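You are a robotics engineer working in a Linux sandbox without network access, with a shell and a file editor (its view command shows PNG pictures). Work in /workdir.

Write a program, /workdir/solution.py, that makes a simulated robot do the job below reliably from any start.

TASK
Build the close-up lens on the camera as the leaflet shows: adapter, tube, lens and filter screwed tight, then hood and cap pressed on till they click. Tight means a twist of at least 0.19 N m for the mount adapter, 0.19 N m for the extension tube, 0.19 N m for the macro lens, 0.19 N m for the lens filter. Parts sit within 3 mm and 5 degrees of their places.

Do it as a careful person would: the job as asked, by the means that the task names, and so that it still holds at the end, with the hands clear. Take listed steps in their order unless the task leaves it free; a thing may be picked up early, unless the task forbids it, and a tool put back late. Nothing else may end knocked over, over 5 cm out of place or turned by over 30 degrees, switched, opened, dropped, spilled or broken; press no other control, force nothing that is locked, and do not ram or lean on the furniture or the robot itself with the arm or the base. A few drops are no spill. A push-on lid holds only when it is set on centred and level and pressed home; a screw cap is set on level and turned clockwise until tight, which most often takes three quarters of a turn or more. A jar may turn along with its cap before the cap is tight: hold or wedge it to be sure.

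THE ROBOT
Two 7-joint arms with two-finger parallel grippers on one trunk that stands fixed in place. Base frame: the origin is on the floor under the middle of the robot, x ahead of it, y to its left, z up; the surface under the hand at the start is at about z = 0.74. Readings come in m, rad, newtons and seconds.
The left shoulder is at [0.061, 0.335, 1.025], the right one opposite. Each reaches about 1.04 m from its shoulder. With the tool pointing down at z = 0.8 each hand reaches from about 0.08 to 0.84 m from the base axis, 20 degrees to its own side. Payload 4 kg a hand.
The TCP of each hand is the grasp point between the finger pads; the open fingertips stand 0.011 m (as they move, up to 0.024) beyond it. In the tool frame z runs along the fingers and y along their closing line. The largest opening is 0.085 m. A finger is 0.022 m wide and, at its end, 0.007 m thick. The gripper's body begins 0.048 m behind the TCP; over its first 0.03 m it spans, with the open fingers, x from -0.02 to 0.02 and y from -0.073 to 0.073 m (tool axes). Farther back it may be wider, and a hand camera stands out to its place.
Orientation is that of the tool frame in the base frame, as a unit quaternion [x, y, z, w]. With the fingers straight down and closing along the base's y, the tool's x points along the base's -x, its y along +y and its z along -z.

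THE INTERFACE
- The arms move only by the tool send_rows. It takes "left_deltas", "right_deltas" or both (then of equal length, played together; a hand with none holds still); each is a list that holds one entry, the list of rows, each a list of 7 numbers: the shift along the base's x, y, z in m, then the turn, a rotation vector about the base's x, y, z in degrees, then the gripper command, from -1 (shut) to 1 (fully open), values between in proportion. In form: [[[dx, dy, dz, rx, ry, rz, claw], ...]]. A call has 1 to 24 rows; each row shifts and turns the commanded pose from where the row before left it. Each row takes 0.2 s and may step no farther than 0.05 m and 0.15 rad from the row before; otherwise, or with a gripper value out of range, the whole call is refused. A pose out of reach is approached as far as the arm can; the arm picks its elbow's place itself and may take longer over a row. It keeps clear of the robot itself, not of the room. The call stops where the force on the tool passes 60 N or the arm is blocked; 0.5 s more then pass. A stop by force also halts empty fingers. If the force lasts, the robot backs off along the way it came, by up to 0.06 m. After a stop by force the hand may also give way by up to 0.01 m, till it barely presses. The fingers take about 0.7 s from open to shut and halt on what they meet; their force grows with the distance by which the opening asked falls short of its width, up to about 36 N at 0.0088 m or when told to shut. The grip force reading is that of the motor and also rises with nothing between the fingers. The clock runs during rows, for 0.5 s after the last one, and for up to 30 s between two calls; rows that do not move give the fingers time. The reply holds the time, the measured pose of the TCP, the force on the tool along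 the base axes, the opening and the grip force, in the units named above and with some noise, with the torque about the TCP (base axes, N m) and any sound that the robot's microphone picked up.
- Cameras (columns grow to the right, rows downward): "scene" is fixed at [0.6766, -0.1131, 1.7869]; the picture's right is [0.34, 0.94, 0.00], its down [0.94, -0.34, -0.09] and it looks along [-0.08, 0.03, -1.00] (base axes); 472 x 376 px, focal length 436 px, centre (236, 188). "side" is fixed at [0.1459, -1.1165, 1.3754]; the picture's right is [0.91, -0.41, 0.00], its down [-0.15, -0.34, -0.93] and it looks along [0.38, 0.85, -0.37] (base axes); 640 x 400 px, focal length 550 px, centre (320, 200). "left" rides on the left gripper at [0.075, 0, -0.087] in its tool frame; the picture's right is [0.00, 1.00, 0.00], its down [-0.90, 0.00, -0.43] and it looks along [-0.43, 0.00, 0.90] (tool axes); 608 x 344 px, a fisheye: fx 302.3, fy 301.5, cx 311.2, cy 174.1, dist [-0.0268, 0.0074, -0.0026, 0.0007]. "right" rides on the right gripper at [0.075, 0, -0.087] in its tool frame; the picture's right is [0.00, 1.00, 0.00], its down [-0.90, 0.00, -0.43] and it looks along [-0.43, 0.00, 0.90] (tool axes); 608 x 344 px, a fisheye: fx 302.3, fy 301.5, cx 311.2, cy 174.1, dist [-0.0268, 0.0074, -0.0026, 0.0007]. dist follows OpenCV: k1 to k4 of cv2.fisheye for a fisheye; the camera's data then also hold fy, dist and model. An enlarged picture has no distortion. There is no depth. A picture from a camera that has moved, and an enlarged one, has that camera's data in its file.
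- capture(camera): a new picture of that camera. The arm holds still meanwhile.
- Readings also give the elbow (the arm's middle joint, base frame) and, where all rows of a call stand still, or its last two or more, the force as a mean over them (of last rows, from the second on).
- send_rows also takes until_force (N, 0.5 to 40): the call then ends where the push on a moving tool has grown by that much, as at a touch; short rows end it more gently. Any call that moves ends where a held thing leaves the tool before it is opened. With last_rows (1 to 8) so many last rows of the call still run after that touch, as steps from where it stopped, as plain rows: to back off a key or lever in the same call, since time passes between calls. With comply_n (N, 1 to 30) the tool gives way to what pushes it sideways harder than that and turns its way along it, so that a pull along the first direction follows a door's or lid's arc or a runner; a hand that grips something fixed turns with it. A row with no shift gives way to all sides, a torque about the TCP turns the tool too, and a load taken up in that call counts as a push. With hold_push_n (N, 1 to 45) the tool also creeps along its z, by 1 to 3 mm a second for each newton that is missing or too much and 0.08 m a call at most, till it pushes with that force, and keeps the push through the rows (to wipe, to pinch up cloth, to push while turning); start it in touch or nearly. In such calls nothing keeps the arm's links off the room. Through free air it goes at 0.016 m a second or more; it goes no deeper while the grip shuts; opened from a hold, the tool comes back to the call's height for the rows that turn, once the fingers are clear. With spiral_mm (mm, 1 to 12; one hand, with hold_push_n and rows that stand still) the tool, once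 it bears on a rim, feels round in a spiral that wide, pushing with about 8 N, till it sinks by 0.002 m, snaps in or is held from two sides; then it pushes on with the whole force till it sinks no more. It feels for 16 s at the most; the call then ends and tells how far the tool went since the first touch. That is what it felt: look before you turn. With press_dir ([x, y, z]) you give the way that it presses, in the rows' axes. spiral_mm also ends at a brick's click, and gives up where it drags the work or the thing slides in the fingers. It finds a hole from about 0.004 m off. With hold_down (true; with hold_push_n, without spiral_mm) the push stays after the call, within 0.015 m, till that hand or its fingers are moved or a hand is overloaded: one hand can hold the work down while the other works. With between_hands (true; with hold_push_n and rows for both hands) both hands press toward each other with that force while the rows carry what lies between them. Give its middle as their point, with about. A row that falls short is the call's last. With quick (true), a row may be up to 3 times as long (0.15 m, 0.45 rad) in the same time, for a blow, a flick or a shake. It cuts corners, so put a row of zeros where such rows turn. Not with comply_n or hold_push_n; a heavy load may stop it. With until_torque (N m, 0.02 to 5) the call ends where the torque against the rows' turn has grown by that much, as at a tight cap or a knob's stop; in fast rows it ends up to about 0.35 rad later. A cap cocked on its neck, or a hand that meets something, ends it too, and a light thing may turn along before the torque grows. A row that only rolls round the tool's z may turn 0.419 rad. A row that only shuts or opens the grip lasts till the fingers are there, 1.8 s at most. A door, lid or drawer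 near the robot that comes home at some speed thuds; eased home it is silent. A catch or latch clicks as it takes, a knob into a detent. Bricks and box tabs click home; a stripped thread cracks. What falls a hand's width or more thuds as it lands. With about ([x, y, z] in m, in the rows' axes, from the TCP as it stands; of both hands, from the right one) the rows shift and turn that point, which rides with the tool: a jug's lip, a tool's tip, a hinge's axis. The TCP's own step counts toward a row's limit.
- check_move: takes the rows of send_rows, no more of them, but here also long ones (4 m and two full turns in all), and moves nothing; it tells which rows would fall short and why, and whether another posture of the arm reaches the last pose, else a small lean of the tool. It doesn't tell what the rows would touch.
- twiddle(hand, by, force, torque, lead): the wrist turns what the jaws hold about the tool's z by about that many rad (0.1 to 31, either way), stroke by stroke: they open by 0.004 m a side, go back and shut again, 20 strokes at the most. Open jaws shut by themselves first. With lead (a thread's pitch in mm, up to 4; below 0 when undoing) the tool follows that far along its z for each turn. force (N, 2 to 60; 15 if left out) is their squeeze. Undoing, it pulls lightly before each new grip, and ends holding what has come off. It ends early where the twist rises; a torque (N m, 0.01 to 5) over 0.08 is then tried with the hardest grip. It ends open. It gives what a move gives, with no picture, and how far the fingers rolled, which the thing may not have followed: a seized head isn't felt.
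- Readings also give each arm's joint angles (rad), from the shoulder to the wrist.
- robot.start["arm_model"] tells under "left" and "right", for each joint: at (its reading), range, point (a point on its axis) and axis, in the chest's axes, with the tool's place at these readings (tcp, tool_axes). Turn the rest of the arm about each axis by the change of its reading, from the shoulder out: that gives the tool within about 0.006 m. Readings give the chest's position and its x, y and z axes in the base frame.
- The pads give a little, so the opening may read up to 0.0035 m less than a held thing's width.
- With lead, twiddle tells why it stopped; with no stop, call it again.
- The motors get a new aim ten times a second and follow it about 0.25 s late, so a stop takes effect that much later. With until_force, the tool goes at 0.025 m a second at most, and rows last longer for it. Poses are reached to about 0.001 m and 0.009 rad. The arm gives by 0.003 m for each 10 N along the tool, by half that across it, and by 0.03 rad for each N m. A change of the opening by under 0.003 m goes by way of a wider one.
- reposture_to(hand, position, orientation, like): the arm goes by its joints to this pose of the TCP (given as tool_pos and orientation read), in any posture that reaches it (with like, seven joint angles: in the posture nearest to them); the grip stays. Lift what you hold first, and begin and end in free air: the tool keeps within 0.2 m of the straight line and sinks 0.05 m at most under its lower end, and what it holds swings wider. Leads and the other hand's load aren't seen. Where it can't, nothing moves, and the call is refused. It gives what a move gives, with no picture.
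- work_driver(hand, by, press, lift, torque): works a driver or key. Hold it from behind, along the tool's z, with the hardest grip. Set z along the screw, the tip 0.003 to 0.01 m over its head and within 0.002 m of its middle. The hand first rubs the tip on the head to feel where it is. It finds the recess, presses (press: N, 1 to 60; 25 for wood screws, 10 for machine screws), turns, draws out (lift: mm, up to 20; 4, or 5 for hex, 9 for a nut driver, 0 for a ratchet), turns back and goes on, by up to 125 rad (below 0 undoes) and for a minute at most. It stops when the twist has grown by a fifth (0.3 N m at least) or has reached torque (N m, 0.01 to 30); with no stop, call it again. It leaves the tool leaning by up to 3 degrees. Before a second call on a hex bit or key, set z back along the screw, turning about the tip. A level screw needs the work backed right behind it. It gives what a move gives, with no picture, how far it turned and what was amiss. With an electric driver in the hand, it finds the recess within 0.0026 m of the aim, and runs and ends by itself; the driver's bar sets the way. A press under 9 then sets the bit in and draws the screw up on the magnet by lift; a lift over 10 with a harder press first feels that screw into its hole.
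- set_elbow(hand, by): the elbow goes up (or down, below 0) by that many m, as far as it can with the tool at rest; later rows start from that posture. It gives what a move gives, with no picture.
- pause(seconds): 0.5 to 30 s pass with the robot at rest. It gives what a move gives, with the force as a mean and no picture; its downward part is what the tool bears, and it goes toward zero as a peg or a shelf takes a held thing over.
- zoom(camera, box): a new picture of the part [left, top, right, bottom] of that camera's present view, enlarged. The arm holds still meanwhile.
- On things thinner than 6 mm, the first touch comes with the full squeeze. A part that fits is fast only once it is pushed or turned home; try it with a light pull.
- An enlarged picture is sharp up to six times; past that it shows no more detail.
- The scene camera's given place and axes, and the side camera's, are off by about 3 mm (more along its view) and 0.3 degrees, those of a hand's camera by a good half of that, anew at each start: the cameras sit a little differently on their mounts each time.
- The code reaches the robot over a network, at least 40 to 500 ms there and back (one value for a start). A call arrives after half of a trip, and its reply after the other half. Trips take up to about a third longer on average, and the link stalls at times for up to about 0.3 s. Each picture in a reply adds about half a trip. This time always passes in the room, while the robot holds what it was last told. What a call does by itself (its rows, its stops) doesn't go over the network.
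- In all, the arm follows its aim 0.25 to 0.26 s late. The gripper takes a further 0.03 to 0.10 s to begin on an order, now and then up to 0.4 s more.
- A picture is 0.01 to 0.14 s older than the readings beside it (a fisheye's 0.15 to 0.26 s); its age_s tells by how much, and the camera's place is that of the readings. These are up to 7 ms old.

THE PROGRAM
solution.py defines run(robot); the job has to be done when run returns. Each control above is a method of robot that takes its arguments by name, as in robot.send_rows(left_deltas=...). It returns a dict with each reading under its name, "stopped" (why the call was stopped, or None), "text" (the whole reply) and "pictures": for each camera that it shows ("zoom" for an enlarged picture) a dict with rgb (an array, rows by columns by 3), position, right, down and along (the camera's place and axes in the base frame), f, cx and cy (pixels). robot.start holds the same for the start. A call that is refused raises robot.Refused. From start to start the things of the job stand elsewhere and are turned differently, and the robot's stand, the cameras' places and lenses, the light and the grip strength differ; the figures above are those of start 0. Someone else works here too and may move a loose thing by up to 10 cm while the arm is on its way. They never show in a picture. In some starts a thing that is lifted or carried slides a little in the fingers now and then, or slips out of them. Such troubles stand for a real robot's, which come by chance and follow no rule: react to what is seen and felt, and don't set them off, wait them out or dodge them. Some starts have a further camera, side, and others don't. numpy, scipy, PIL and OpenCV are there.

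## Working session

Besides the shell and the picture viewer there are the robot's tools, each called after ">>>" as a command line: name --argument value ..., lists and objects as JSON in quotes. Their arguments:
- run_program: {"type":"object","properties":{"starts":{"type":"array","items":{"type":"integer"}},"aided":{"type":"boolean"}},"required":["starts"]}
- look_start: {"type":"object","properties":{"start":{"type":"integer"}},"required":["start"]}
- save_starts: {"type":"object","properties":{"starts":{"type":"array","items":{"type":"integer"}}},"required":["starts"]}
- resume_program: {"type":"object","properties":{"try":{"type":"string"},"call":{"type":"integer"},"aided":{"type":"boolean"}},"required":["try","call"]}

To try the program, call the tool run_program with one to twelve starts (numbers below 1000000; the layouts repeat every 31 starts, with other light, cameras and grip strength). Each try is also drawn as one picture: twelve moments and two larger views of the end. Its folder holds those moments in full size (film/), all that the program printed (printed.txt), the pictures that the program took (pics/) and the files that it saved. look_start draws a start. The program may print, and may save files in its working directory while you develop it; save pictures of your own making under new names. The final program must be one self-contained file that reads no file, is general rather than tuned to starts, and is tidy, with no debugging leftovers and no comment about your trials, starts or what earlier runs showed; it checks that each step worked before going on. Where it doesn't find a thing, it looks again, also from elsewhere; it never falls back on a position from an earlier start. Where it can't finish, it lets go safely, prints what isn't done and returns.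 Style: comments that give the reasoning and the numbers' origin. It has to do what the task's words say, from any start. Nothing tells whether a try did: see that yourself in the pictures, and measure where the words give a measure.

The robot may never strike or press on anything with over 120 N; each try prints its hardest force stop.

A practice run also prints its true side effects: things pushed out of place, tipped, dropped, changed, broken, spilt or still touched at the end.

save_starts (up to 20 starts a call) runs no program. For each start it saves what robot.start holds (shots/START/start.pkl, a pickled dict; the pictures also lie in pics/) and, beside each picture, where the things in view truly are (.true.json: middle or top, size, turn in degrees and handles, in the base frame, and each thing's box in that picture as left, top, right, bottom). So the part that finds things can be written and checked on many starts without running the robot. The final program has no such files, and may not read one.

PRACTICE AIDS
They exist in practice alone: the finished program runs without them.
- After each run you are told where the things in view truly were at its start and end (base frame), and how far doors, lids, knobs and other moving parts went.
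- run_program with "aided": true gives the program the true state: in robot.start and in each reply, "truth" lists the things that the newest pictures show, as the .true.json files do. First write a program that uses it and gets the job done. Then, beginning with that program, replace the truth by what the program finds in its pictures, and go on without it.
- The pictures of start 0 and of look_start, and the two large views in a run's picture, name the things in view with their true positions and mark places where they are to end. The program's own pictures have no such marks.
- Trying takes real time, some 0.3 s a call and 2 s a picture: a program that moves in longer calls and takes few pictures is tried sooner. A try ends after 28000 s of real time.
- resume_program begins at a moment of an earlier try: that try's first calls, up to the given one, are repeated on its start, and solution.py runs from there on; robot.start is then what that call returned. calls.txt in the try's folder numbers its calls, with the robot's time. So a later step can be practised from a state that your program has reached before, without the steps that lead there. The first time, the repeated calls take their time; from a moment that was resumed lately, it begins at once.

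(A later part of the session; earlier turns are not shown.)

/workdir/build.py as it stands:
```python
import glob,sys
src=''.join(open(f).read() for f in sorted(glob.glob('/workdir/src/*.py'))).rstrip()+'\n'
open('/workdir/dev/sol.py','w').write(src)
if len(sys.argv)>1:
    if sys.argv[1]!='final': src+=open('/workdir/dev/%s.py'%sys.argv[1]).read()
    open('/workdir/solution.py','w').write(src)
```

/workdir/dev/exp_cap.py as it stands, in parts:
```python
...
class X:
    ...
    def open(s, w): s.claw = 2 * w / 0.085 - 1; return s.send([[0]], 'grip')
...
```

```bash
cd /workdir && cat src/70*
```

```text
# ------------------------------------------------------------------------------------------ job

TIGHT = 0.19           # N m, from the task
TWIST_NOISE = 0.025    # N m, the scatter of the wrist's reading
PRESSES = 12, 16, 20   # N; a lid needs about 10 N to click, and 30 N can spring its latch again
SURE, SEEN = 0.55, 0.4    # quality of a fit that proves a part, and of one that confirms it


class Job:
    def __init__(self, robot):
        self.link = Link(robot)
        self.hands = [Hand(self.link, "left"), Hand(self.link, "right")]
        self.site = None
        self.bad_spots, self.bad_stances = [], []
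        self.bumped = False           # something is not where it was thought to be
        self.stack_checked = False    # the stack has just been found anew by a free hand
        self.badly_set = False        # the part that is due sits on the stack, loose, but won't fasten

    def other(self, hand):
        return self.hands[hand is self.hands[0]]

    def nearer(self, point):
        """The free hand that is nearer to a point."""
        return min(self.hands, key=lambda hand: (bool(hand.part), length(point - hand.shoulder)))

    def park(self):
        heights = self.site.height_map() if self.site else HeightMap(np.full(HeightMap.SHAPE, TABLE, np.float32))
        for hand in sorted(self.hands, key=lambda hand: hand.position[2]):
            hand.park(heights)

    def go_to(self, stances, out=HOVER):
        """Bring a hand `out` from the first stance that its arm can really get to; return that stance."""
        heights = self.site.height_map()
        for stance in stances[:4] + stances[4:60:4]:
            hand = stance.hand
            if not self.other(hand).part:
                self.other(hand).park(heights)
            way = hand.way_to((stance.position + out * stance.exit, stance.rotation), heights,
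                              [(stance.position, stance.rotation)])
            if way:
                hand.opening = hand.opening if hand.part else stance.opening
                hand.follow(way)
                return stance
        raise Setback("no way found for the arm")

    # Finding things

    def board_in_scene(self):
        self.park()
        for _ in range(3):
            board = find_board(Picture(self.link.call("capture", camera="scene")["pictures"]["scene"]))
            if board:
                return board
        raise Setback("the board is not to be seen")

    def stack_in(self, pictures, within, shift):
        """The pose of the stack's top part in pictures, if it is `within` of its place, or None."""
        top = self.site.top_part
        home, offsets = self.site.home(top), np.arange(-within, within + MM, 6 * MM)
        pose, quality = best_of(fit(top, Pose(home.middle + [x, y, 0]), pictures, shift, 0.5)
                                for x in offsets for y in offsets)
        return pose if quality > SEEN else None

    def find_stack_anew(self):
        """The board is not fixed, so it may have been moved: look for it, then for the stack on it."""
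        site = self.site
        site.place_board(*self.board_in_scene())
        pose = self.stack_in(self.two_views(site.home(site.top_part).middle, 60 * MM), 12 * MM, [3 * MM, 3 * MM, MM])
        if not pose:
            raise Setback(f"the {site.top_part.name} is not to be seen at its place")
        site.centre, self.stack_checked = pose.middle[:2], True

    def calibrate(self, hand):
        """Find where the hand's camera really sits. Its error turns with the hand, while the mount
        stays, so pictures of the mount from four sides tell the two apart."""
        rows, values, heights = [], [], self.site.height_map()
        hand.camera_error = np.zeros(3)
        for side in np.array([(-1, -1, 0), (1, -1, 0), (1, 1, 0), (-0.3, 1, 0)]) * [1, hand.side, 1]:
            home = self.site.home(MOUNT)
            self.go_to(viewpoints(hand, home.middle, 70 * MM * UP, side, heights))
            picture = hand.look(home.middle, 55 * MM)
            seen = self.stack_in([picture], 12 * MM, 3 * MM)
            if seen:
                sight = unit(seen.middle - picture.eye)
                weight = np.eye(3) - 0.8 * np.outer(sight, sight)    # distance is told less well than direction
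                rows.append(weight @ np.c_[AHEAD, LEFT, -hand.rotation])
                values.append(weight @ (seen.middle - home.middle[2] * UP))
        if len(rows) < 3:
            raise Setback("the camera's mount is not to be seen")
        solution, squares, *_ = np.linalg.lstsq(np.concatenate(rows), np.concatenate(values), rcond=None)
        if squares[0] > (2 * MM) ** 2:
            raise Setback("the views of the camera's mount disagree")
        self.site.centre, hand.camera_error = solution[:2], solution[2:]

    def prepare(self):
        self.site = Site(*self.board_in_scene())
        for hand in self.hands:
            self.calibrate(hand)

    def without_stack(self, picture):
        for part in [MOUNT] + self.site.built:
            picture.hide(part.skin(self.site.home(part)))
        return picture

    def survey(self, ruled_out=(), wide=False):
        """Find all loose parts roughly, in overlapping strips of pictures across the table."""
        middle, heights, pictures = self.site.from_board([0, 0]), self.site.height_map(), []
        for hand in self.hands:
            for y in (0.07, 0.21, 0.35, 0.49)[:3 + wide]:
                target = np.array([middle[0] - 0.05 - 0.04 * wide, middle[1] + hand.side * y, BOARD])
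                target[:2] += RANDOM.uniform(-0.015, 0.015, 2)    # so that no survey is like the last
                self.go_to(viewpoints(hand, target, np.array([-0.025, 0, 0.3]), -hand.side * LEFT, heights))
                # These two squares of the fisheye's picture lie clear of the fingers.
                pictures += [self.without_stack(hand.zoom([left, 0, left + 210, 210])) for left in (114, 298)]
        reach = np.array([(-0.4, -0.62), (0.25, 0.62)] if wide else [(-0.3, -0.42), (0.2, 0.42)])
        found = search(self.site, PARTS[len(self.site.built):], pictures, *middle + reach, 0.5 * MM,
                       ruled_out=ruled_out)
        self.site.loose.update({part: pose for part, (pose, _) in found.items()})
        self.bumped = False
        # A doubtful find would stand in the way of later plans, so it gets a closer look at once.
        for part, (pose, quality) in found.items():
            if quality < 0.5 and part is not self.site.due:
                self.site.loose[part] = self.inspect(part, pose)
                if not self.site.loose[part]:
                    del self.site.loose[part]

    def two_views(self, target, radius):
        """Pictures of a ball around the target from two sides, past the stack."""
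        heights, hand = self.site.height_map(), self.nearer(target)
        across = np.cross(UP, np.r_[target[:2] - self.site.centre, 0] + 0.02 * AHEAD)
        across = turn(UP, RANDOM.uniform(-15, 15)) @ across
        pictures = []
        for side in sorted((across, -across), key=lambda side: -side @ hand.rotation[:, 0]):
            self.go_to(viewpoints(hand, target, (0.04 + 1.3 * radius) * UP, side, heights))
            pictures.append(hand.look(target, radius))
        return pictures

    def inspect(self, part, guess):
        """The exact pose of a part that is thought to lie near a guess, or None."""
        pictures = self.two_views(guess.middle, 65 * MM)
        if length(guess.middle[:2] - self.site.centre) > 40 * MM:
            pictures = [self.without_stack(picture) for picture in pictures]
        # Parts of one colour compete, so that the hood is not taken for the tube.
        alike = [other for other in PARTS[len(self.site.built):] if other.colour == part.colour]
        found = search(self.site, alike, pictures, guess.middle[:2] - 47 * MM, guess.middle[:2] + 47 * MM, 0.35 * MM,
                       levels=[guess.middle[2] - part.drop(guess.axis)])
        ground = self.site.height_map(without=PARTS, certain=True)
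        pose, quality = best_of([found.pop(part, (guess, 0)), settle(ground, part, [guess], pictures, 0.35 * MM)])
        if quality < SURE or any(rival > quality and overlap(part, pose, other, at)
                                 for other, (at, rival) in found.items()):
            return None
        return fit(part, pose, pictures, 1.5 * MM, 3.0)[0]

    def locate(self, part):
        """The exact pose of a part. It is looked for where it was last, then near there, then all
        over the board, on the stack and farther out."""
        loose, ruled_out = self.site.loose, []
        for attempt in range(8):
            guess = loose.get(part)
            pose = guess and self.inspect(part, guess)
            if pose:
                loose[part] = pose
                return pose
            if guess:
                del loose[part]
            if guess and attempt == 0:
                pictures = [self.without_stack(picture) for picture in self.two_views(guess.middle, 0.16)]
                found = search(self.site, PARTS[len(self.site.built):], pictures, guess.middle[:2] - 0.12,
                               guess.middle[:2] + 0.12, 0.5 * MM)
                loose.update({part: found[part][0]} if part in found else {})
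            elif attempt == 3:
                loose[part], ruled_out = self.site.home(part, part.proud), []
            else:
                ruled_out += [(part, guess.middle)] if guess else []
                self.survey(ruled_out, wide=attempt > 3)
        raise Hopeless(f"the {part.name} is nowhere to be seen")

    # Handling parts

    def approach(self, stance, part, pose):
        """From where it hovers, bring the open fingers round a part, and see that it has not been
        moved meanwhile. Returns the part's pose as last seen."""
        hand, seen = stance.hand, pose
        for _ in range(2):
            seen, quality = fit(part, seen, [hand.look(seen.middle, part.radius + part.height / 2 + 12 * MM)],
                                [2 * MM, 2 * MM, 0.3 * MM], 1.0)
            if quality < SEEN or length(seen.middle - pose.middle) > 4 * MM:
                raise Setback(f"the {part.name} is no longer where it was")
            if length(stance.position + seen.middle - pose.middle - hand.position) > MM:
                hand.creep(stance.position + seen.middle - pose.middle, stance.rotation)
        return seen

    def grasp(self, hand, part):
        hand.set_opening(0)
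        if not hand.spans(part):
            raise Setback(f"the {part.name} is not squarely between the fingers")

    def pick_up(self, part, pose):
        site = self.site
        if site.threaded_on_handle(pose):
            raise Hopeless(f"the {part.name} is threaded on a post of the board's handle and cannot come off")
        ways = pickups(site, self.hands, part, pose, site.height_map([part]), free_spot(site, self.bad_spots),
                       self.bad_stances)
        if not ways:
            return self.make_room(part, pose)
        stance = self.go_to(ways)
        hand = stance.hand
        self.bad_stances.append(stance)
        pose = self.approach(stance, part, pose)
        self.grasp(hand, part)
        self.bad_stances.pop()
        hand.part, hand.grip = part, pose.into(*hand.pose)
        del site.loose[part]
        slide = site.way_out(part, pose)
        try:
            for shift in ([] if slide is None else [1.5 * MM * UP, slide]) + [20 * MM * stance.exit]:
                hand.creep(hand.aim + shift)
        except Bump:    # it is caught on something, and must not be dragged along
            site.loose[part] = hand.grip.out_of(*hand.pose)
            self.bad_stances.append(stance)
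            hand.let_go(stance.opening)
            raise
        self.badly_set = False
        hand.follow([(hand.aim + (HOVER - 20 * MM) * stance.exit, hand.rotation)], 15 * MM)

    def make_room(self, part, pose):
        """Pick up the part that lies nearest to one that cannot be gripped."""
        near = sorted((length(at.middle - pose.middle), PARTS.index(other)) for other, at in self.site.loose.items()
                      if other is not part and PARTS.index(other) > PARTS.index(part))
        if not near or near[0][0] > 0.12:
            raise Setback(f"there is no room to grip the {part.name}")
        self.pick_up(PARTS[near[0][1]], self.locate(PARTS[near[0][1]]))

    def measure_grip(self, hand):
        """See how the part sits in the hand; it may have slid. Returns whether it was seen well."""
        part, held = hand.part, hand.grip.out_of(*hand.pose)
        pictures = [hand.look(held.middle, part.radius + part.height / 2 + 15 * MM)]
        pose, quality = fit(part, held, pictures, 2 * MM, 4.0)
        if quality < SURE or length(pose.middle - held.middle) > 1.5 * MM:
            # Between flat pads it can only shift along them and turn about the closing line.
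            x, y, z = hand.rotation.T
            trials = [Pose(held.middle + a * MM * x + b * MM * z, turn(y, c) @ held.axis)
                      for a, b, c in itertools.product((-6, 0, 6), (-4, 2, 8), (-18, 0, 18))]
            pose, quality = best_of(fit(part, trial, pictures, 3 * MM, 8.0) for trial in [pose] + trials)
        if quality > SEEN:
            hand.grip = pose.into(*hand.pose)
        return quality > SEEN

    def deliver(self, hand):
        """Take the part in this hand one step nearer to its place."""
        part, spot = hand.part, free_spot(self.site, self.bad_spots)
        self.measure_grip(hand)
        plan = deliveries(self.site, hand, part, hand.grip, spot, self.site.height_map())
        if not plan:
            raise Setback(f"there is nowhere to put the {part.name}")
        _, name, goal, ways = plan
        if name == "other hand":
            self.hand_over(hand)
        elif name == "stack":
            self.set_in(self.go_to(list(self.with_view_of_stack(ways))))
        else:
            self.bad_spots.append(spot)
            self.set_down(self.go_to(ways), goal)
            self.bad_spots.pop()

    def with_view_of_stack(self, ways):
        """These stances, each to be approached from where the camera sees the stack's top rim past the
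        fingers and the part in them."""
        hand, heights, top = ways[0].hand, self.site.height_map(), self.site.top_part
        rim = self.site.home(top).middle + circles([(top.radius, top.height / 2)], 24)[0]
        exits = np.r_[[UP], circles([(0.5, 1), (1.1, 1), (1.6, 0.8)], 8)[0]]
        skin = hand.skin()
        screens = unit(skin[skin[:, 2] > -48 * MM] - CAMERA)
        for way in ways:
            positions = way.position + HOVER * exits
            sights = unit((rim - positions[:, None]) @ way.rotation - CAMERA)
            right, down, along = np.moveaxis(sights @ CAMERA_AXES.T, 2, 0)
            seen = ((sights @ screens.T).max(2) < np.cos(0.06)) & (np.hypot(right / 1.5, down) < 0.5 * along)
            path = np.linspace(positions, way.position + 22 * MM * UP, 5)
            gaps = heights.gap(placed(skin, path, way.rotation), 5 * MM)
            cost = (10 * (0.8 - np.minimum(seen.mean(1), 0.8)) + length(exits) + hand.strain(positions, way.rotation)
                    + 100 * ((gaps[0] < HEADROOM) | (gaps.min(0) < 5 * MM)))
            yield way._replace(exit=exits[cost.argmin()])

    def set_in(self, stance):
        """Measure part and stack from one place, so that the camera's error drops out, and set the part in."""
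        hand, site = stance.hand, self.site
        part, top = hand.part, site.top_part
        self.measure_grip(hand)
        picture = hand.look(site.home(top).middle, top.radius + top.height / 2 + 15 * MM)
        picture.hide(placed(part.skin(hand.grip), *hand.pose))
        seen = self.stack_in([picture], 0, [2 * MM, 2 * MM, 0.4 * MM])
        if seen:
            site.centre = seen.middle[:2]
        elif not self.stack_checked:
            self.find_stack_anew()
            return
        self.stack_checked = False
        self.set_down(stance, site.home(part, part.proud), tries=3)

    def set_down(self, stance, goal, tries=1):
        """Lower the part in the hand on to the goal until it touches, and let go. A socket leaves 0.6 mm
        of play and a move may miss by more; the part then stops 2 mm early, on the rim."""
        hand, part = stance.hand, stance.hand.part
        rotation = swing(stance.rotation @ hand.grip.axis, goal.axis) @ stance.rotation
        position = goal.middle - rotation @ hand.grip.middle
        hand.creep(position + 22 * MM * UP, rotation)
        hand.creep(position + 8 * MM * UP, rotation)
        for left in reversed(range(tries)):
            hand.feel(position - 4 * MM * UP, rotation, 3)
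            # A part that resists being lifted again is in after all, and has only slid in the fingers.
            if (hand.position[2] < position[2] + 1.4 * MM or self.clicked(part) or not left
                    or hand.feel(position + 8 * MM * UP, rotation, 3)):
                break
        self.site.loose[part] = hand.grip.out_of(*hand.pose)
        hand.let_go(stance.opening)
        hand.creep(hand.aim + 15 * MM * unit(UP - 0.999 * rotation[:, 1] * rotation[2, 1]))

    def hand_over(self, giver):
        """Turn a part over: one hand holds it out sideways, and the other takes it by the socket."""
        part, taker = giver.part, self.other(giver)
        goal = Pose([0.45, 0, 0.97], -giver.side * LEFT)    # midway between the arms, before the stack
        # With one hand's camera ahead and the other's below, both wrists are far from their limits.
        rotations = [frame(goal.axis, side).T @ frame(giver.grip.axis) for side in (AHEAD, -UP)]
        self.go_to([Stance(0, giver, goal.middle - r @ giver.grip.middle, r, 0, 0 * UP) for r in rotations])
        self.measure_grip(giver)
        held = giver.grip.out_of(*giver.pose)
        grip = Pose([0, 0, fingertip(2 * part.radius) + max(9 * MM, part.height - 25 * MM) - part.height / 2], -UP)
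        across = np.cross(held.axis, np.cross(giver.rotation[:, 1], held.axis))
        sides = sorted((across, -across), key=lambda side: side @ (UP - AHEAD))
        rotations = [frame(held.axis, side).T @ frame(grip.axis) for side in sides]
        stance = self.go_to([Stance(0, taker, held.middle - r @ grip.middle, r, 2 * part.radius + 20 * MM, held.axis)
                             for r in rotations], 80 * MM)
        leaving, away = taker, held.axis
        try:
            taker.creep(stance.position, stance.rotation)
            giver.check_load()
            self.grasp(taker, part)
            taker.part, taker.grip = part, grip
            leaving, away = giver, -giver.rotation[:, 2]
        finally:
            leaving.let_go(2 * part.radius + 20 * MM)
            leaving.follow([(leaving.position + 0.09 * away, leaving.rotation)], 20 * MM)
            leaving.park(self.site.height_map())

    # Fastening

    def seated(self, part, pose, within):
        """Whether a part stands level in the one below, less than `within` over its final place."""
        offset = pose.middle - self.site.home(part).middle
        return length(offset[:2]) < 2.5 * MM and -2 * MM < offset[2] < within and pose.tilt < 4

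    def stand_over(self, part, pose, tips, opening):
        """Bring the nearer hand upright to a seated part, with its wrist free to turn. `tips` is the
        height over the part's foot of the fingertips, once they have closed as far as they will."""
        hand = self.nearer(pose.middle)
        grip = Pose([0, 0, fingertip(min(opening, 2 * part.radius)) + tips - part.height / 2], -UP)
        positions, rotations = tool_poses(grip, Pose(pose.middle))
        rolls = hand.posture(positions, rotations)[2]
        stance = self.go_to(cheapest_first(Stance(abs(roll - 160), hand, p, r, opening, UP)
                                           for roll, p, r in zip(rolls, positions, rotations)), 40 * MM)
        return stance._replace(position=stance.position + self.approach(stance, part, pose).middle - pose.middle)

    @contextlib.contextmanager
    def straddling(self, part, pose):
        """A stance with the fingers round a seated part; they let go and leave afterwards. Their tips
        reach to just under the part's middle, which keeps them off the part below."""
        stance = self.stand_over(part, pose, max(0.44 * part.height, part.height - 22 * MM), 2 * part.radius + 14 * MM)
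        try:
            yield stance
        finally:
            stance.hand.let_go(stance.opening)
        stance.hand.creep(stance.hand.aim + 15 * MM * UP)

    def screw(self, stance, part, pose):
        """Run the thread down, and tighten it in small measured steps."""
        hand, rolled = stance.hand, 0.0
        proud = pose.middle[2] - self.site.home(part).middle[2]
        for _ in range(4):    # the threads take 19 rad
            reply = hand.act("twiddle", by=7, force=15, torque=0.25, lead=PITCH / MM)
            if reply["stopped"] and "twist" not in reply["stopped"]:
                raise Setback(f"the {part.name} has not come tight: {reply['stopped']}")
            rolled += float(reply.get("fingers rolled", 0))
            sunk = min(PITCH * rolled / (2 * np.pi), proud)
            # The hand wanders by a millimetre or two over the strokes, so it is put back in between.
            hand.creep(stance.position - sunk * UP, swing(hand.rotation[:, 2], -UP) @ hand.rotation)
            if reply["stopped"]:
                break
        else:
            self.badly_set = True
            raise Setback(f"the {part.name} turns without taking the thread")
        if proud - sunk > 1.6 * MM:
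            hand.act("twiddle", by=-rolled - 1, force=15, lead=-PITCH / MM)
            self.badly_set = True
            raise Setback(f"the {part.name} jammed in its thread and was undone")
        self.grasp(hand, part)
        # At the thread's end the twist grows by 0.02 N m a degree; the pads slip at 0.3 N m or more.
        twists = []
        for _ in range(40):
            hand.send([hand.row(twist=-1 * UP)] + [hand.row()] * 3)
            twists = twists[-3:] + [hand.reading("moment")[2]]
            if np.mean(twists) > TIGHT + 4 * TWIST_NOISE / np.sqrt(len(twists)):
                return
        raise Setback(f"the {part.name} took only {np.mean(twists):.2f} N m")

    def clicked(self, part):
        """Whether a lid and the lid under it, if any, are latched."""
        return not part.screwed and self.link.latched > sum(not below.screwed for below in self.site.built)

    def press(self, part, pose):
        """Press a lid home with the fingertips: the cap in its middle, the hood on its rim. It is
        neither gripped nor pulled at, since a tug of a few newtons undoes a latch."""
        stance = self.stand_over(part, pose, part.height + 4 * MM, 0 if part is CAP else 2 * (part.radius - 5 * MM))
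        hand = stance.hand
        for force in PRESSES:
            if not hand.feel(stance.position - 10 * MM * UP, stance.rotation, 3):
                raise Setback(f"the {part.name} is not under the fingers")
            hand.send([hand.row()] * 7, hold_push_n=force)    # it takes about a second to go home
            hand.follow([(stance.position + 5 * MM * UP, stance.rotation)], 5 * MM)
            if self.clicked(part):
                return
        self.badly_set = True
        raise Setback(f"the {part.name} has not clicked in")

    def reseat(self, part, pose):
        """Lift a lid a little and set it in again, since a latch that has let go takes only after that.
        If it was the hood that let go under the cap, it comes along."""
        with self.straddling(part, pose) as stance:
            self.grasp(stance.hand, part)
            for height, force in ((4 * MM, 10), (-4 * MM, 3)):
                stance.hand.feel(stance.position + height * UP, stance.rotation, force)
        self.badly_set = False

    def fasten(self, part, pose):
        """Screw or press a seated part home, and see that it stands at its final height."""
        if part.screwed:
            with self.straddling(part, pose) as stance:
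                self.screw(stance, part, pose)
            pose = self.locate(part)
        elif not self.clicked(part):    # the touch that sets a lid in may be enough
            self.press(part, pose)
            pose = self.locate(part)
        # A thread must be down by more than half. A lid has its click as proof, within the task's 3 mm.
        if not (self.seated(part, pose, part.proud / 2) if part.screwed
                else self.seated(part, pose, 2.6 * MM) and self.clicked(part)):
            raise Setback(f"the {part.name} is not all the way down")
        self.site.built.append(part)
        self.site.centre = self.site.loose.pop(part).middle[:2]

    # The whole

    def step(self, part):
        """Do the next thing that brings a part nearer to being fastened."""
        holder = next((hand for hand in self.hands if hand.part), None)
        if holder:
            self.deliver(holder)
            return
        if self.bumped:
            self.survey()
        pose = self.locate(part)
        for other in self.site.in_the_way():
            self.locate(other)
            if other in self.site.in_the_way():
                self.pick_up(other, self.site.loose[other])
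                return
        if not self.seated(part, pose, part.proud + 1.8 * MM) or (self.badly_set and part.screwed):
            self.pick_up(part, pose)
        elif self.badly_set:
            self.reseat(part, pose)
        else:
            self.fasten(part, pose)

    def recover(self):
        """Open fingers that have shut on nothing useful, and get them out from among the things."""
        for hand in self.hands:
            width = hand.reading("grip_width")
            if not hand.part and hand.opening < width - 3 * MM:
                hand.let_go(width + 12 * MM)
            if hand.position[2] < OVER_LOOSE_PARTS + 25 * MM:
                hand.follow([(hand.position + 30 * MM * UP, hand.rotation)], 10 * MM, until_force=10)

    def attempt(self, action):
        for step in (action, self.recover):
            try:
                step()
                return
            except Setback as setback:
                print("Setback:", setback)
                self.bumped |= isinstance(setback, Bump)

    def keep_trying(self, action, done, tries):
        for _ in range(tries):
            self.attempt(action)
            if done():
                return
        raise Hopeless("too many setbacks")

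    def build(self):
        self.keep_trying(self.prepare, lambda: self.site and all(h.camera_error.any() for h in self.hands), 4)
        for part in PARTS:
            self.site.due = part
            self.keep_trying(lambda: self.step(part), lambda: part in self.site.built, 16)
            print(f"The {part.name} is on.")

    def finish(self):
        """Put down whatever is still held, and take the hands away."""
        for hand in self.hands * 3:
            if hand.part:
                self.site.due = None
                self.attempt(lambda: self.deliver(hand))
        self.attempt(self.park)


def run(robot):
    job = Job(robot)
    try:
        job.build()
    except Exception as reason:    # whatever it was, the hands still have to let go safely
        built = job.site.built if job.site else []
        print(f"Stopped: {reason}. Not done:", ", ".join(part.name for part in PARTS if part not in built))
    job.finish()
```

```bash
cd /workdir && cat dev/wrap.py && cat dev/audit.py dev/ends.py
```

```text
# ================= development logging (not part of the final program) =================
import sys as _sys, time as _time, pickle as _pickle, traceback as _tb, os as _os
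np.set_printoptions(precision=3, suppress=True, linewidth=220)
Pose.__repr__ = lambda s: '(%.1f %.1f %.1f tilt %.1f az %.0f)' % (*(s.middle * 1000), s.tilt, np.degrees(np.arctan2(s.axis[1], s.axis[0])))
Part.__repr__ = lambda s: s.name.split()[-1]
Hand.__repr__ = lambda s: s.name
Picture.__repr__ = lambda s: 'pic%d' % getattr(s, 'index', -1)
_LOG = open('log.txt', 'w', buffering=1); _S = dict(depth=0, link=None, truth={}, pics=[], quiet=0, job=None)
def _say(*a):
    print('%6.1f' % (_S['link'].readings['time'] if _S['link'] else 0), ' ' * _S['depth'], *a, file=_LOG)
def _true(part):
    t = _S['truth'].get(part.name)
    return '' if not t else 'TRUE %s tilt %s' % (np.round(np.array(t['centre']) * 1000).astype(int), t['tilt'])
def _short(x):
    if isinstance(x, Stance): return 'St(%s c%.1f p%s tilt%.0f roll%.0f o%.0f)' % (x.hand, x.cost, np.round(x.position * 1000).astype(int), angle(x.rotation[:, 2], -UP), x.hand.posture(x.position, x.rotation)[2], x.opening * 1000)
    if isinstance(x, list) and x and isinstance(x[0], Stance): return '[%d: %s]' % (len(x), _short(x[0]))
    if isinstance(x, (HeightMap, Site, Job)): return ''
    if isinstance(x, list) and len(x) > 3: return '[%s..%s]' % (_short(x[0]), len(x))
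    if isinstance(x, tuple): return '(' + ' '.join(_short(y) for y in x) + ')'
    if isinstance(x, dict): return '{' + ', '.join('%s:%s' % (k, _short(v)) for k, v in x.items()) + '}'
    if isinstance(x, (float, np.floating)): return '%.4g' % x
    return str(x).replace('\n', '')[:150]
def _trace(owner, name, leaf=False):
    f = owner[name] if isinstance(owner, dict) else getattr(owner, name)
    def g(*a, **k):
        if _S['quiet']: return f(*a, **k)
        head = name + ' ' + ' '.join(_short(x) for x in a)
        if not leaf: _say('>', head)
        _S['depth'] += 1; _S['quiet'] += leaf; t0 = _time.process_time()
        try: r = f(*a, **k)
        except Exception as e:
            _S['depth'] -= 1; _S['quiet'] -= leaf; _say('!', name, repr(e)); raise
        _S['depth'] -= 1; _S['quiet'] -= leaf; dt = _time.process_time() - t0
        parts = [x for x in a if isinstance(x, Part)]
        if leaf or r is not None: _say('=', head if leaf else name, '->', _short(r), _true(parts[0]) if parts else '', '%.0fs' % dt if dt > 2 else '')
        if name == 'search':
            for p, (pose, q) in r.items(): _say('     ', p, pose, '%.2f' % q, _true(p))
        if name == 'calibrate': _say('camera_error', a[1].camera_error * 1000, 'centre', a[0].site.centre * 1000, _S['truth'].get('lens parts board', {}).get('centre'))
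        return r
    if isinstance(owner, dict): owner[name] = g
    else: setattr(owner, name, g)
for _n in 'fit best_of search settle pickups deliveries'.split(): _trace(globals(), _n, True)
for _n in 'go_to find_stack_anew calibrate survey inspect locate approach pick_up make_room measure_grip deliver set_in set_down hand_over stand_over screw press reseat fasten recover finish'.split():
    if hasattr(Job, _n): _trace(Job, _n)
_call = Link.call
def _logged(self, control, **k):
    _S['link'] = self
    _aim = next((h.aim + np.sum(k[h.name + '_deltas'][0], 0)[:3] for h in _S['job'].hands if h.name + '_deltas' in k), None) if control == 'send_rows' else None
    r = _call(self, control, **k)
    t = r.get('truth')
    if t:
        _S['truth'].update({x['name']: x for x in (t['things'] if isinstance(t, dict) else t)})
    hand = k.get('hand') or k.get('camera') or [n for n in ('left', 'right') if n + '_deltas' in k][0]
    if control == 'check_move':
        if 'short' in r['text']: _say('  check:', r['text'][:230])
    elif control in ('zoom', 'capture'):
        p = dict(r['pictures']['zoom' if control == 'zoom' else hand]); p['rgb'] = cv2.imencode('.png', p['rgb'])[1]; job = _S['job']
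        h = next((x for x in job.hands if x.name == hand), None)
        _S['pics'].append(dict(pic=p, truth=t or [], time=self.readings['time'], hand=h and hand, p=h and h.position, q=h and h.reading('orientation'), w=h and h.reading('grip_width'), err=h and h.camera_error.copy(),
                               centre=job.site and job.site.centre.copy(), axes=job.site and job.site.axes.copy(), built=job.site and len(job.site.built)))
    else:
        g = lambda n: np.array(self.readings[hand + '_' + n]); R = Rotation.from_quat(g('orientation')).as_matrix()
        opts = {a: b for a, b in k.items() if 'deltas' not in a and a not in ('hand', 'like', 'orientation')}
        n = len(k[hand + '_deltas'][0]) if control == 'send_rows' else control
        _say('  .', hand[0], n, opts or '', np.round(g('tool_pos') * 1000, 1), 't%.1f' % angle(R[:, 2], -UP), 'F', g('force'), 'M', g('moment'), 'w%.1f' % (g('grip_width') * 1000), 'j', np.round(g('joint angles')[[1, 2, 5, 6]], 1),
             'd', np.round((g('tool_pos') - _aim) * 1000, 1) if _aim is not None else '', (r.get('stopped') or '')[:75], *['%s=%s' % (a, r[a]) for a in ('heard', 'fingers rolled') if r.get(a)])
    if control in ('zoom', 'capture', 'check_move') and r.get('heard'): _say('heard=', r['heard'])
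    return r
Link.call = _logged
_pinit = Picture.__init__
def _pi(self, *a, **k):
    _pinit(self, *a, **k); self.index = len(_S['pics']) - 1
Picture.__init__ = _pi
_jinit = Job.__init__
def _ji(self, robot):
    _jinit(self, robot); _S['job'] = self; _S['link'] = self.link
Job.__init__ = _ji
_build = Job.build
def _b(self):
    try: _build(self)
    except BaseException: _tb.print_exc(file=_LOG); raise
    finally: _say('JOB END', self.link.latched, self.site and self.site.built)
Job.build = _b
_run = run
def run(robot):
    try: _run(robot)
    except BaseException as e:
        _tb.print_exc(file=_LOG); print('CRASH', repr(e))
    finally:
        _pickle.dump(dict(D=_S['pics']), open('data.pkl', 'wb'))
import re,glob,sys
for d in sorted(glob.glob(f'runs/{sys.argv[1]}_start*'),key=lambda d:int(d.split('start')[1])):
    L=open(d+'/log.txt').read().split('\n')
    out=[];i=0
    while i<len(L):
        if '> screw' in L[i]:
            part=re.search(r'\) (\w+) \(',L[i]).group(1); j=i+1; tw=[]; rolled=0
            while ' . ' in L[j] :
                m=re.search(r'F \[([^\]]*)\] M \[([^\]]*)\] w([\d.]+)',L[j]); 
                M=[float(x) for x in m.group(2).split()]
                r=re.search(r'fingers rolled=([\d.-]+)',L[j])
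                if r: rolled+=float(r.group(1))
                if re.search(r'\. [lr] 4  \[',L[j]): tw.append(M[2])
                j+=1
            out.append(f'{part[:4]} {rolled:.1f} '+','.join('%.2f'%t for t in tw[-4:])+f' n{len(tw)}')
            i=j
        i+=1
    print(d, ' | '.join(out))
    print('    heard:',[(l.split()[0],l.split('heard=')[1][:40], 'hold' if 'hold_push' in l else '') for l in L if 'heard=' in l])
    print('    press:',[re.search(r'F \[[^\]]*\]',l).group(0) for l in L if 'hold_push' in l], [l.split('->')[1][:34] for l in L if 'inspect ->' in l][-2:], [l[7:20] for l in L if 'JOB END' in l])
    print('    setbacks:',[(l.split()[0],l.split('Setback')[-1].split('Bump')[-1][:60]) for l in L if re.match(r' *[\d.]+  ! ',l)])
import glob,sys
from PIL import Image, ImageDraw
ds=sorted(glob.glob(f'runs/{sys.argv[1]}_start*'),key=lambda d:int(d.split('start')[1]))
W,H=420,335
im=Image.new('RGB',(4*W,H*((len(ds)+3)//4)))
for i,d in enumerate(ds):
    f=sorted(glob.glob(d+'/film/*.png'))[-1]
    t=Image.open(f).convert('RGB').resize((W,H)); ImageDraw.Draw(t).text((4,4),d.split('_')[1],fill=(255,255,0))
    im.paste(t,(i%4*W,i//4*H))
im.save('m.png')
```

```bash
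cd /workdir && python3 build.py wrap && python3 -c "import ast;ast.parse(open('solution.py').read())" && cp -r src dev/src_020
```

```text
(no output)
```

>>> run_program --starts '[155,160,161,162,165,166,167,169,170,181,185]'

```text
start 155: the program ran to its end; ended at 1073 s after 389 calls; force stops 0; side effects: none; picture: runs/020_start155/film.png
truly, at the start (base frame, m): mount adapter middle [0.541, -0.14, 0.76], turned 50.0 degrees; extension tube middle [0.654, 0.175, 0.767], turned 81.0 degrees; macro lens middle [0.669, -0.253, 0.782], turned -81.0 degrees; lens filter middle [0.573, 0.04, 0.757], turned 89.0 degrees; lens hood middle [0.758, -0.077, 0.766], turned 85.0 degrees; hood cap middle [0.75, -0.16, 0.758], turned 86.0 degrees; studio camera middle [0.659, -0.058, 0.775], turned -90.0 degrees; lens parts board middle [0.65, -0.07, 0.761], turned -90.0 degrees; red t-shirt middle [0.644, -0.64, 0.774]
truly, at the end (base frame, m): mount adapter middle [0.645, -0.071, 0.801], turned 34.0 degrees; extension tube middle [0.645, -0.071, 0.822], turned 131.0 degrees; macro lens middle [0.645, -0.071, 0.865], turned -44.0 degrees; lens filter middle [0.645, -0.071, 0.899], turned 40.0 degrees; lens hood middle [0.645, -0.071, 0.916], turned 55.0 degrees; hood cap middle [0.645, -0.071, 0.934], turned 95.0 degrees; yellow t-shirt middle [0.635, 0.509, 0.774]
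The mount adapter is on.
The extension tube is on.
The macro lens is on.
The lens filter is on.
The lens hood is on.
The hood cap is on.

start 160: the program ran to its end; ended at 1349 s after 530 calls; force stops 0; side effects: none; picture: runs/020_start160/film.png
truly, at the start (base frame, m): mount adapter middle [0.456, 0.146, 0.752], turned 49.0 degrees; extension tube middle [0.698, 0.254, 0.767], turned -88.0 degrees; macro lens middle [0.647, -0.175, 0.782], turned -144.0 degrees; lens filter middle [0.566, 0.199, 0.757], turned -52.0 degrees; lens hood middle [0.74, 0.114, 0.761], turned -122.0 degrees; hood cap middle [0.544, -0.132, 0.758], turned -99.0 degrees; studio camera middle [0.609, -0.008, 0.775], turned -90.0 degrees; lens parts board middle [0.6, -0.02, 0.761], turned -90.0 degrees
truly, at the end (base frame, m): mount adapter middle [0.596, -0.02, 0.801], turned 54.0 degrees; extension tube middle [0.596, -0.02, 0.822], turned 19.0 degrees; macro lens middle [0.596, -0.02, 0.865], turned -165.0 degrees; lens filter middle [0.596, -0.02, 0.899], turned 125.0 degrees; lens hood middle [0.596, -0.02, 0.916], turned -114.0 degrees; hood cap middle [0.596, -0.02, 0.934], turned -65.0 degrees; yellow t-shirt middle [0.585, 0.559, 0.774]; red t-shirt middle [0.594, -0.589, 0.774]
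The mount adapter is on.
Setback: the extension tube slipped out of the left hand
The extension tube is on.
The macro lens is on.
Setback: the lens filter slipped out of the left hand
Setback: the lens filter slipped out of the left hand
The lens filter is on.
The lens hood is on.
The hood cap is on.

start 161: the program ran to its end; ended at 1094 s after 384 calls; force stops 0; side effects: none; picture: runs/020_start161/film.png
truly, at the start (base frame, m): mount adapter middle [0.5, -0.171, 0.76], turned 16.0 degrees; extension tube middle [0.46, 0.114, 0.762], turned -9.0 degrees; macro lens middle [0.707, -0.22, 0.782], turned 33.0 degrees; lens filter middle [0.642, 0.133, 0.757], turned 74.0 degrees; lens hood middle [0.709, -0.081, 0.766], turned -62.0 degrees; hood cap middle [0.609, -0.256, 0.758], turned -144.0 degrees; studio camera middle [0.609, -0.058, 0.775], turned -90.0 degrees; lens parts board middle [0.6, -0.07, 0.761], turned -90.0 degrees
truly, at the end (base frame, m): mount adapter middle [0.596, -0.069, 0.801], turned -75.0 degrees; extension tube middle [0.596, -0.069, 0.822], turned 171.0 degrees; macro lens middle [0.596, -0.069, 0.865], turned -18.0 degrees; lens filter middle [0.596, -0.069, 0.899], turned 133.0 degrees; lens hood middle [0.596, -0.069, 0.916], turned -42.0 degrees; hood cap middle [0.596, -0.069, 0.934], turned 105.0 degrees; yellow t-shirt middle [0.585, 0.509, 0.774]; red t-shirt middle [0.594, -0.639, 0.774]
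The mount adapter is on.
The extension tube is on.
The macro lens is on.
The lens filter is on.
The lens hood is on.
The hood cap is on.

start 162: the program ran to its end; ended at 1183 s after 391 calls; force stops 0; side effects: none; picture: runs/020_start162/film.png
truly, at the start (base frame, m): mount adapter middle [0.635, -0.075, 0.76], turned 137.0 degrees; extension tube middle [0.514, 0.173, 0.763], turned 19.0 degrees; macro lens middle [0.543, -0.039, 0.782], turned 89.0 degrees; lens filter middle [0.78, 0.033, 0.754], turned -116.0 degrees; lens hood middle [0.551, 0.057, 0.766], turned 100.0 degrees; hood cap middle [0.721, -0.142, 0.758], turned -86.0 degrees; studio camera middle [0.659, 0.042, 0.775], turned -90.0 degrees; red t-shirt middle [0.644, -0.539, 0.774]; lens parts board middle [0.65, 0.03, 0.761], turned -90.0 degrees
truly, at the end (base frame, m): mount adapter middle [0.646, 0.03, 0.801], turned 47.0 degrees; extension tube middle [0.646, 0.03, 0.822], turned -144.0 degrees; macro lens middle [0.646, 0.03, 0.865], turned 97.0 degrees; lens filter middle [0.646, 0.03, 0.899], turned 160.0 degrees; lens hood middle [0.646, 0.03, 0.916], turned 71.0 degrees; hood cap middle [0.646, 0.03, 0.934], turned -26.0 degrees; red t-shirt middle [0.644, -0.539, 0.774]; yellow t-shirt middle [0.635, 0.61, 0.774]
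The mount adapter is on.
The extension tube is on.
The macro lens is on.
The lens filter is on.
The lens hood is on.
The hood cap is on.

start 165: the program ran to its end; ended at 1139 s after 384 calls; force stops 0; side effects: none; picture: runs/020_start165/film.png
truly, at the start (base frame, m): mount adapter middle [0.5, -0.232, 0.749], turned 91.0 degrees; extension tube middle [0.76, -0.172, 0.767], turned 47.0 degrees; macro lens middle [0.549, -0.051, 0.782], turned 111.0 degrees; lens filter middle [0.526, 0.204, 0.756], turned 106.0 degrees; lens hood middle [0.752, 0.131, 0.766], turned 25.0 degrees; hood cap middle [0.537, -0.149, 0.758], turned -34.0 degrees; studio camera middle [0.659, -0.058, 0.775], turned -90.0 degrees; lens parts board middle [0.65, -0.07, 0.761], turned -90.0 degrees
truly, at the end (base frame, m): mount adapter middle [0.646, -0.07, 0.801], turned 91.0 degrees; extension tube middle [0.646, -0.07, 0.822], turned 27.0 degrees; macro lens middle [0.646, -0.07, 0.865], turned -1.0 degrees; lens filter middle [0.646, -0.07, 0.899], turned -33.0 degrees; lens hood middle [0.646, -0.07, 0.916], turned 45.0 degrees; hood cap middle [0.646, -0.07, 0.934], turned -34.0 degrees; yellow t-shirt middle [0.635, 0.51, 0.774]
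The mount adapter is on.
The extension tube is on.
The macro lens is on.
The lens filter is on.
The lens hood is on.
The hood cap is on.

start 166: the program ran to its end; ended at 1100 s after 424 calls; force stops 0; side effects: none; picture: runs/020_start166/film.png
truly, at the start (base frame, m): mount adapter middle [0.744, -0.102, 0.752], turned 154.0 degrees; extension tube middle [0.46, 0.043, 0.762], turned 15.0 degrees; macro lens middle [0.558, -0.272, 0.782], turned -13.0 degrees; lens filter middle [0.476, 0.156, 0.756], turned -138.0 degrees; lens hood middle [0.504, 0.271, 0.766], turned -152.0 degrees; hood cap middle [0.542, -0.143, 0.758], turned 170.0 degrees; studio camera middle [0.609, -0.008, 0.775], turned -90.0 degrees; lens parts board middle [0.6, -0.02, 0.761], turned -90.0 degrees
truly, at the end (base frame, m): mount adapter middle [0.596, -0.02, 0.801], turned 149.0 degrees; extension tube middle [0.596, -0.02, 0.822], turned -168.0 degrees; macro lens middle [0.596, -0.02, 0.865], turned -145.0 degrees; lens filter middle [0.596, -0.02, 0.899], turned 173.0 degrees; lens hood middle [0.596, -0.02, 0.916], turned 119.0 degrees; hood cap middle [0.596, -0.02, 0.935], turned -100.0 degrees; yellow t-shirt middle [0.585, 0.559, 0.774]; red t-shirt middle [0.594, -0.59, 0.774]
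The mount adapter is on.
The extension tube is on.
The macro lens is on.
Setback: the lens filter slipped out of the right hand
The lens filter is on.
The lens hood is on.
The hood cap is on.

start 167: the program ran to its end; ended at 1131 s after 399 calls; force stops 0; side effects: none; picture: runs/020_start167/film.png
truly, at the start (base frame, m): mount adapter middle [0.467, -0.047, 0.756], turned 155.0 degrees; extension tube middle [0.743, 0.327, 0.759], turned -55.0 degrees; macro lens middle [0.453, -0.148, 0.776], turned -94.0 degrees; lens filter middle [0.589, 0.268, 0.757], turned 135.0 degrees; lens hood middle [0.707, 0.191, 0.766], turned 15.0 degrees; hood cap middle [0.637, -0.055, 0.758], turned 136.0 degrees; red t-shirt middle [0.594, -0.489, 0.774]; studio camera middle [0.609, 0.092, 0.775], turned -90.0 degrees; lens parts board middle [0.6, 0.08, 0.761], turned -90.0 degrees
truly, at the end (base frame, m): mount adapter middle [0.596, 0.08, 0.801], turned 155.0 degrees; extension tube middle [0.596, 0.08, 0.822], turned -56.0 degrees; macro lens middle [0.596, 0.08, 0.865], turned -71.0 degrees; lens filter middle [0.596, 0.08, 0.899], turned 75.0 degrees; lens hood middle [0.596, 0.08, 0.916], turned -70.0 degrees; hood cap middle [0.596, 0.08, 0.934], turned -13.0 degrees; red t-shirt middle [0.594, -0.489, 0.774]; yellow t-shirt middle [0.585, 0.659, 0.774]
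The mount adapter is on.
The extension tube is on.
The macro lens is on.
The lens filter is on.
Setback: the lens hood is no longer where it was
The lens hood is on.
The hood cap is on.

start 169: the program ran to its end; ended at 1105 s after 387 calls; force stops 0; side effects: none; picture: runs/020_start169/film.png
truly, at the start (base frame, m): mount adapter middle [0.649, -0.106, 0.76], turned 36.0 degrees; extension tube middle [0.677, 0.342, 0.767], turned 46.0 degrees; macro lens middle [0.485, -0.128, 0.782], turned -92.0 degrees; lens filter middle [0.546, 0.422, 0.746], turned 179.0 degrees; lens hood middle [0.492, 0.152, 0.766], turned 21.0 degrees; hood cap middle [0.498, -0.004, 0.758], turned 4.0 degrees; studio camera middle [0.609, 0.092, 0.775], turned -90.0 degrees; lens parts board middle [0.6, 0.08, 0.761], turned -90.0 degrees
truly, at the end (base frame, m): mount adapter middle [0.596, 0.08, 0.801], turned 75.0 degrees; extension tube middle [0.596, 0.08, 0.822], turned -16.0 degrees; macro lens middle [0.596, 0.08, 0.865], turned -93.0 degrees; lens filter middle [0.596, 0.08, 0.899], turned 140.0 degrees; lens hood middle [0.596, 0.08, 0.916], turned -69.0 degrees; hood cap middle [0.596, 0.08, 0.934], turned -54.0 degrees; red t-shirt middle [0.594, -0.489, 0.774]; yellow t-shirt middle [0.585, 0.659, 0.774]
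The mount adapter is on.
The extension tube is on.
The macro lens is on.
The lens filter is on.
The lens hood is on.
The hood cap is on.

start 170: the program ran to its end; ended at 1453 s after 584 calls; force stops 0; side effects: none; picture: runs/020_start170/film.png
truly, at the start (base frame, m): mount adapter middle [0.671, 0.249, 0.76], turned -42.0 degrees; extension tube middle [0.761, -0.013, 0.767], turned -30.0 degrees; macro lens middle [0.625, -0.146, 0.782], turned -39.0 degrees; lens filter middle [0.678, 0.329, 0.757], turned -179.0 degrees; lens hood middle [0.787, 0.289, 0.762], turned -120.0 degrees; hood cap middle [0.505, 0.04, 0.75], turned 35.0 degrees; studio camera middle [0.659, 0.092, 0.775], turned -90.0 degrees; lens parts board middle [0.65, 0.08, 0.761], turned -90.0 degrees; yellow t-shirt middle [0.635, 0.659, 0.774]
truly, at the end (base frame, m): mount adapter middle [0.646, 0.08, 0.801], turned 108.0 degrees; extension tube middle [0.646, 0.08, 0.822], turned -96.0 degrees; macro lens middle [0.646, 0.08, 0.865], turned -113.0 degrees; lens filter middle [0.646, 0.08, 0.899], turned 130.0 degrees; lens hood middle [0.646, 0.08, 0.916], turned -121.0 degrees; hood cap middle [0.646, 0.08, 0.934], turned -123.0 degrees; red t-shirt middle [0.644, -0.49, 0.774]
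The mount adapter is on.
Setback: the extension tube slipped out of the right hand
The extension tube is on.
Setback: the macro lens slipped out of the left hand
Setback: the macro lens is no longer where it was
The macro lens is on.
Setback: the lens filter slipped out of the left hand
The lens filter is on.
The lens hood is on.
The hood cap is on.

start 181: the program ran to its end; ended at 1219 s after 417 calls; force stops 0; side effects: none; picture: runs/020_start181/film.png
truly, at the start (base frame, m): mount adapter middle [0.523, -0.125, 0.758], turned -81.0 degrees; extension tube middle [0.782, 0.338, 0.763], turned 31.0 degrees; macro lens middle [0.803, -0.107, 0.767], turned -116.0 degrees; lens filter middle [0.511, 0.279, 0.752], turned -149.0 degrees; lens hood middle [0.55, 0.162, 0.766], turned 51.0 degrees; hood cap middle [0.638, -0.041, 0.758], turned 49.0 degrees; red t-shirt middle [0.644, -0.44, 0.774]; studio camera middle [0.659, 0.142, 0.775], turned -90.0 degrees; lens parts board middle [0.65, 0.13, 0.761], turned -90.0 degrees
truly, at the end (base frame, m): mount adapter middle [0.646, 0.13, 0.801], turned 100.0 degrees; extension tube middle [0.646, 0.13, 0.822], turned -82.0 degrees; macro lens middle [0.646, 0.13, 0.865], turned 52.0 degrees; lens filter middle [0.646, 0.13, 0.899], turned 68.0 degrees; lens hood middle [0.646, 0.13, 0.916], turned 32.0 degrees; hood cap middle [0.646, 0.13, 0.934], turned 1.0 degrees; red t-shirt middle [0.644, -0.44, 0.774]
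The mount adapter is on.
The extension tube is on.
The macro lens is on.
The lens filter is on.
The lens hood is on.
The hood cap is on.

start 185: the program ran to its end; ended at 1147 s after 402 calls; force stops 0; side effects: none; picture: runs/020_start185/film.png
truly, at the start (base frame, m): mount adapter middle [0.725, 0.13, 0.759], turned -38.0 degrees; extension tube middle [0.68, 0.33, 0.767], turned -175.0 degrees; macro lens middle [0.596, -0.173, 0.782], turned 66.0 degrees; lens filter middle [0.691, -0.037, 0.757], turned -108.0 degrees; lens hood middle [0.487, 0.14, 0.766], turned 93.0 degrees; hood cap middle [0.458, -0.001, 0.753], turned -178.0 degrees; studio camera middle [0.609, 0.092, 0.775], turned -90.0 degrees; lens parts board middle [0.6, 0.08, 0.761], turned -90.0 degrees
truly, at the end (base frame, m): mount adapter middle [0.596, 0.081, 0.801], turned -164.0 degrees; extension tube middle [0.596, 0.081, 0.822], turned 132.0 degrees; macro lens middle [0.596, 0.081, 0.865], turned -15.0 degrees; lens filter middle [0.596, 0.081, 0.899], turned -94.0 degrees; lens hood middle [0.596, 0.081, 0.916], turned 93.0 degrees; hood cap middle [0.595, 0.081, 0.935], turned 34.0 degrees; red t-shirt middle [0.594, -0.49, 0.774]; yellow t-shirt middle [0.585, 0.659, 0.774]
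The mount adapter is on.
The extension tube is on.
The macro lens is on.
The lens filter is on.
The lens hood is on.
The hood cap is on.
```

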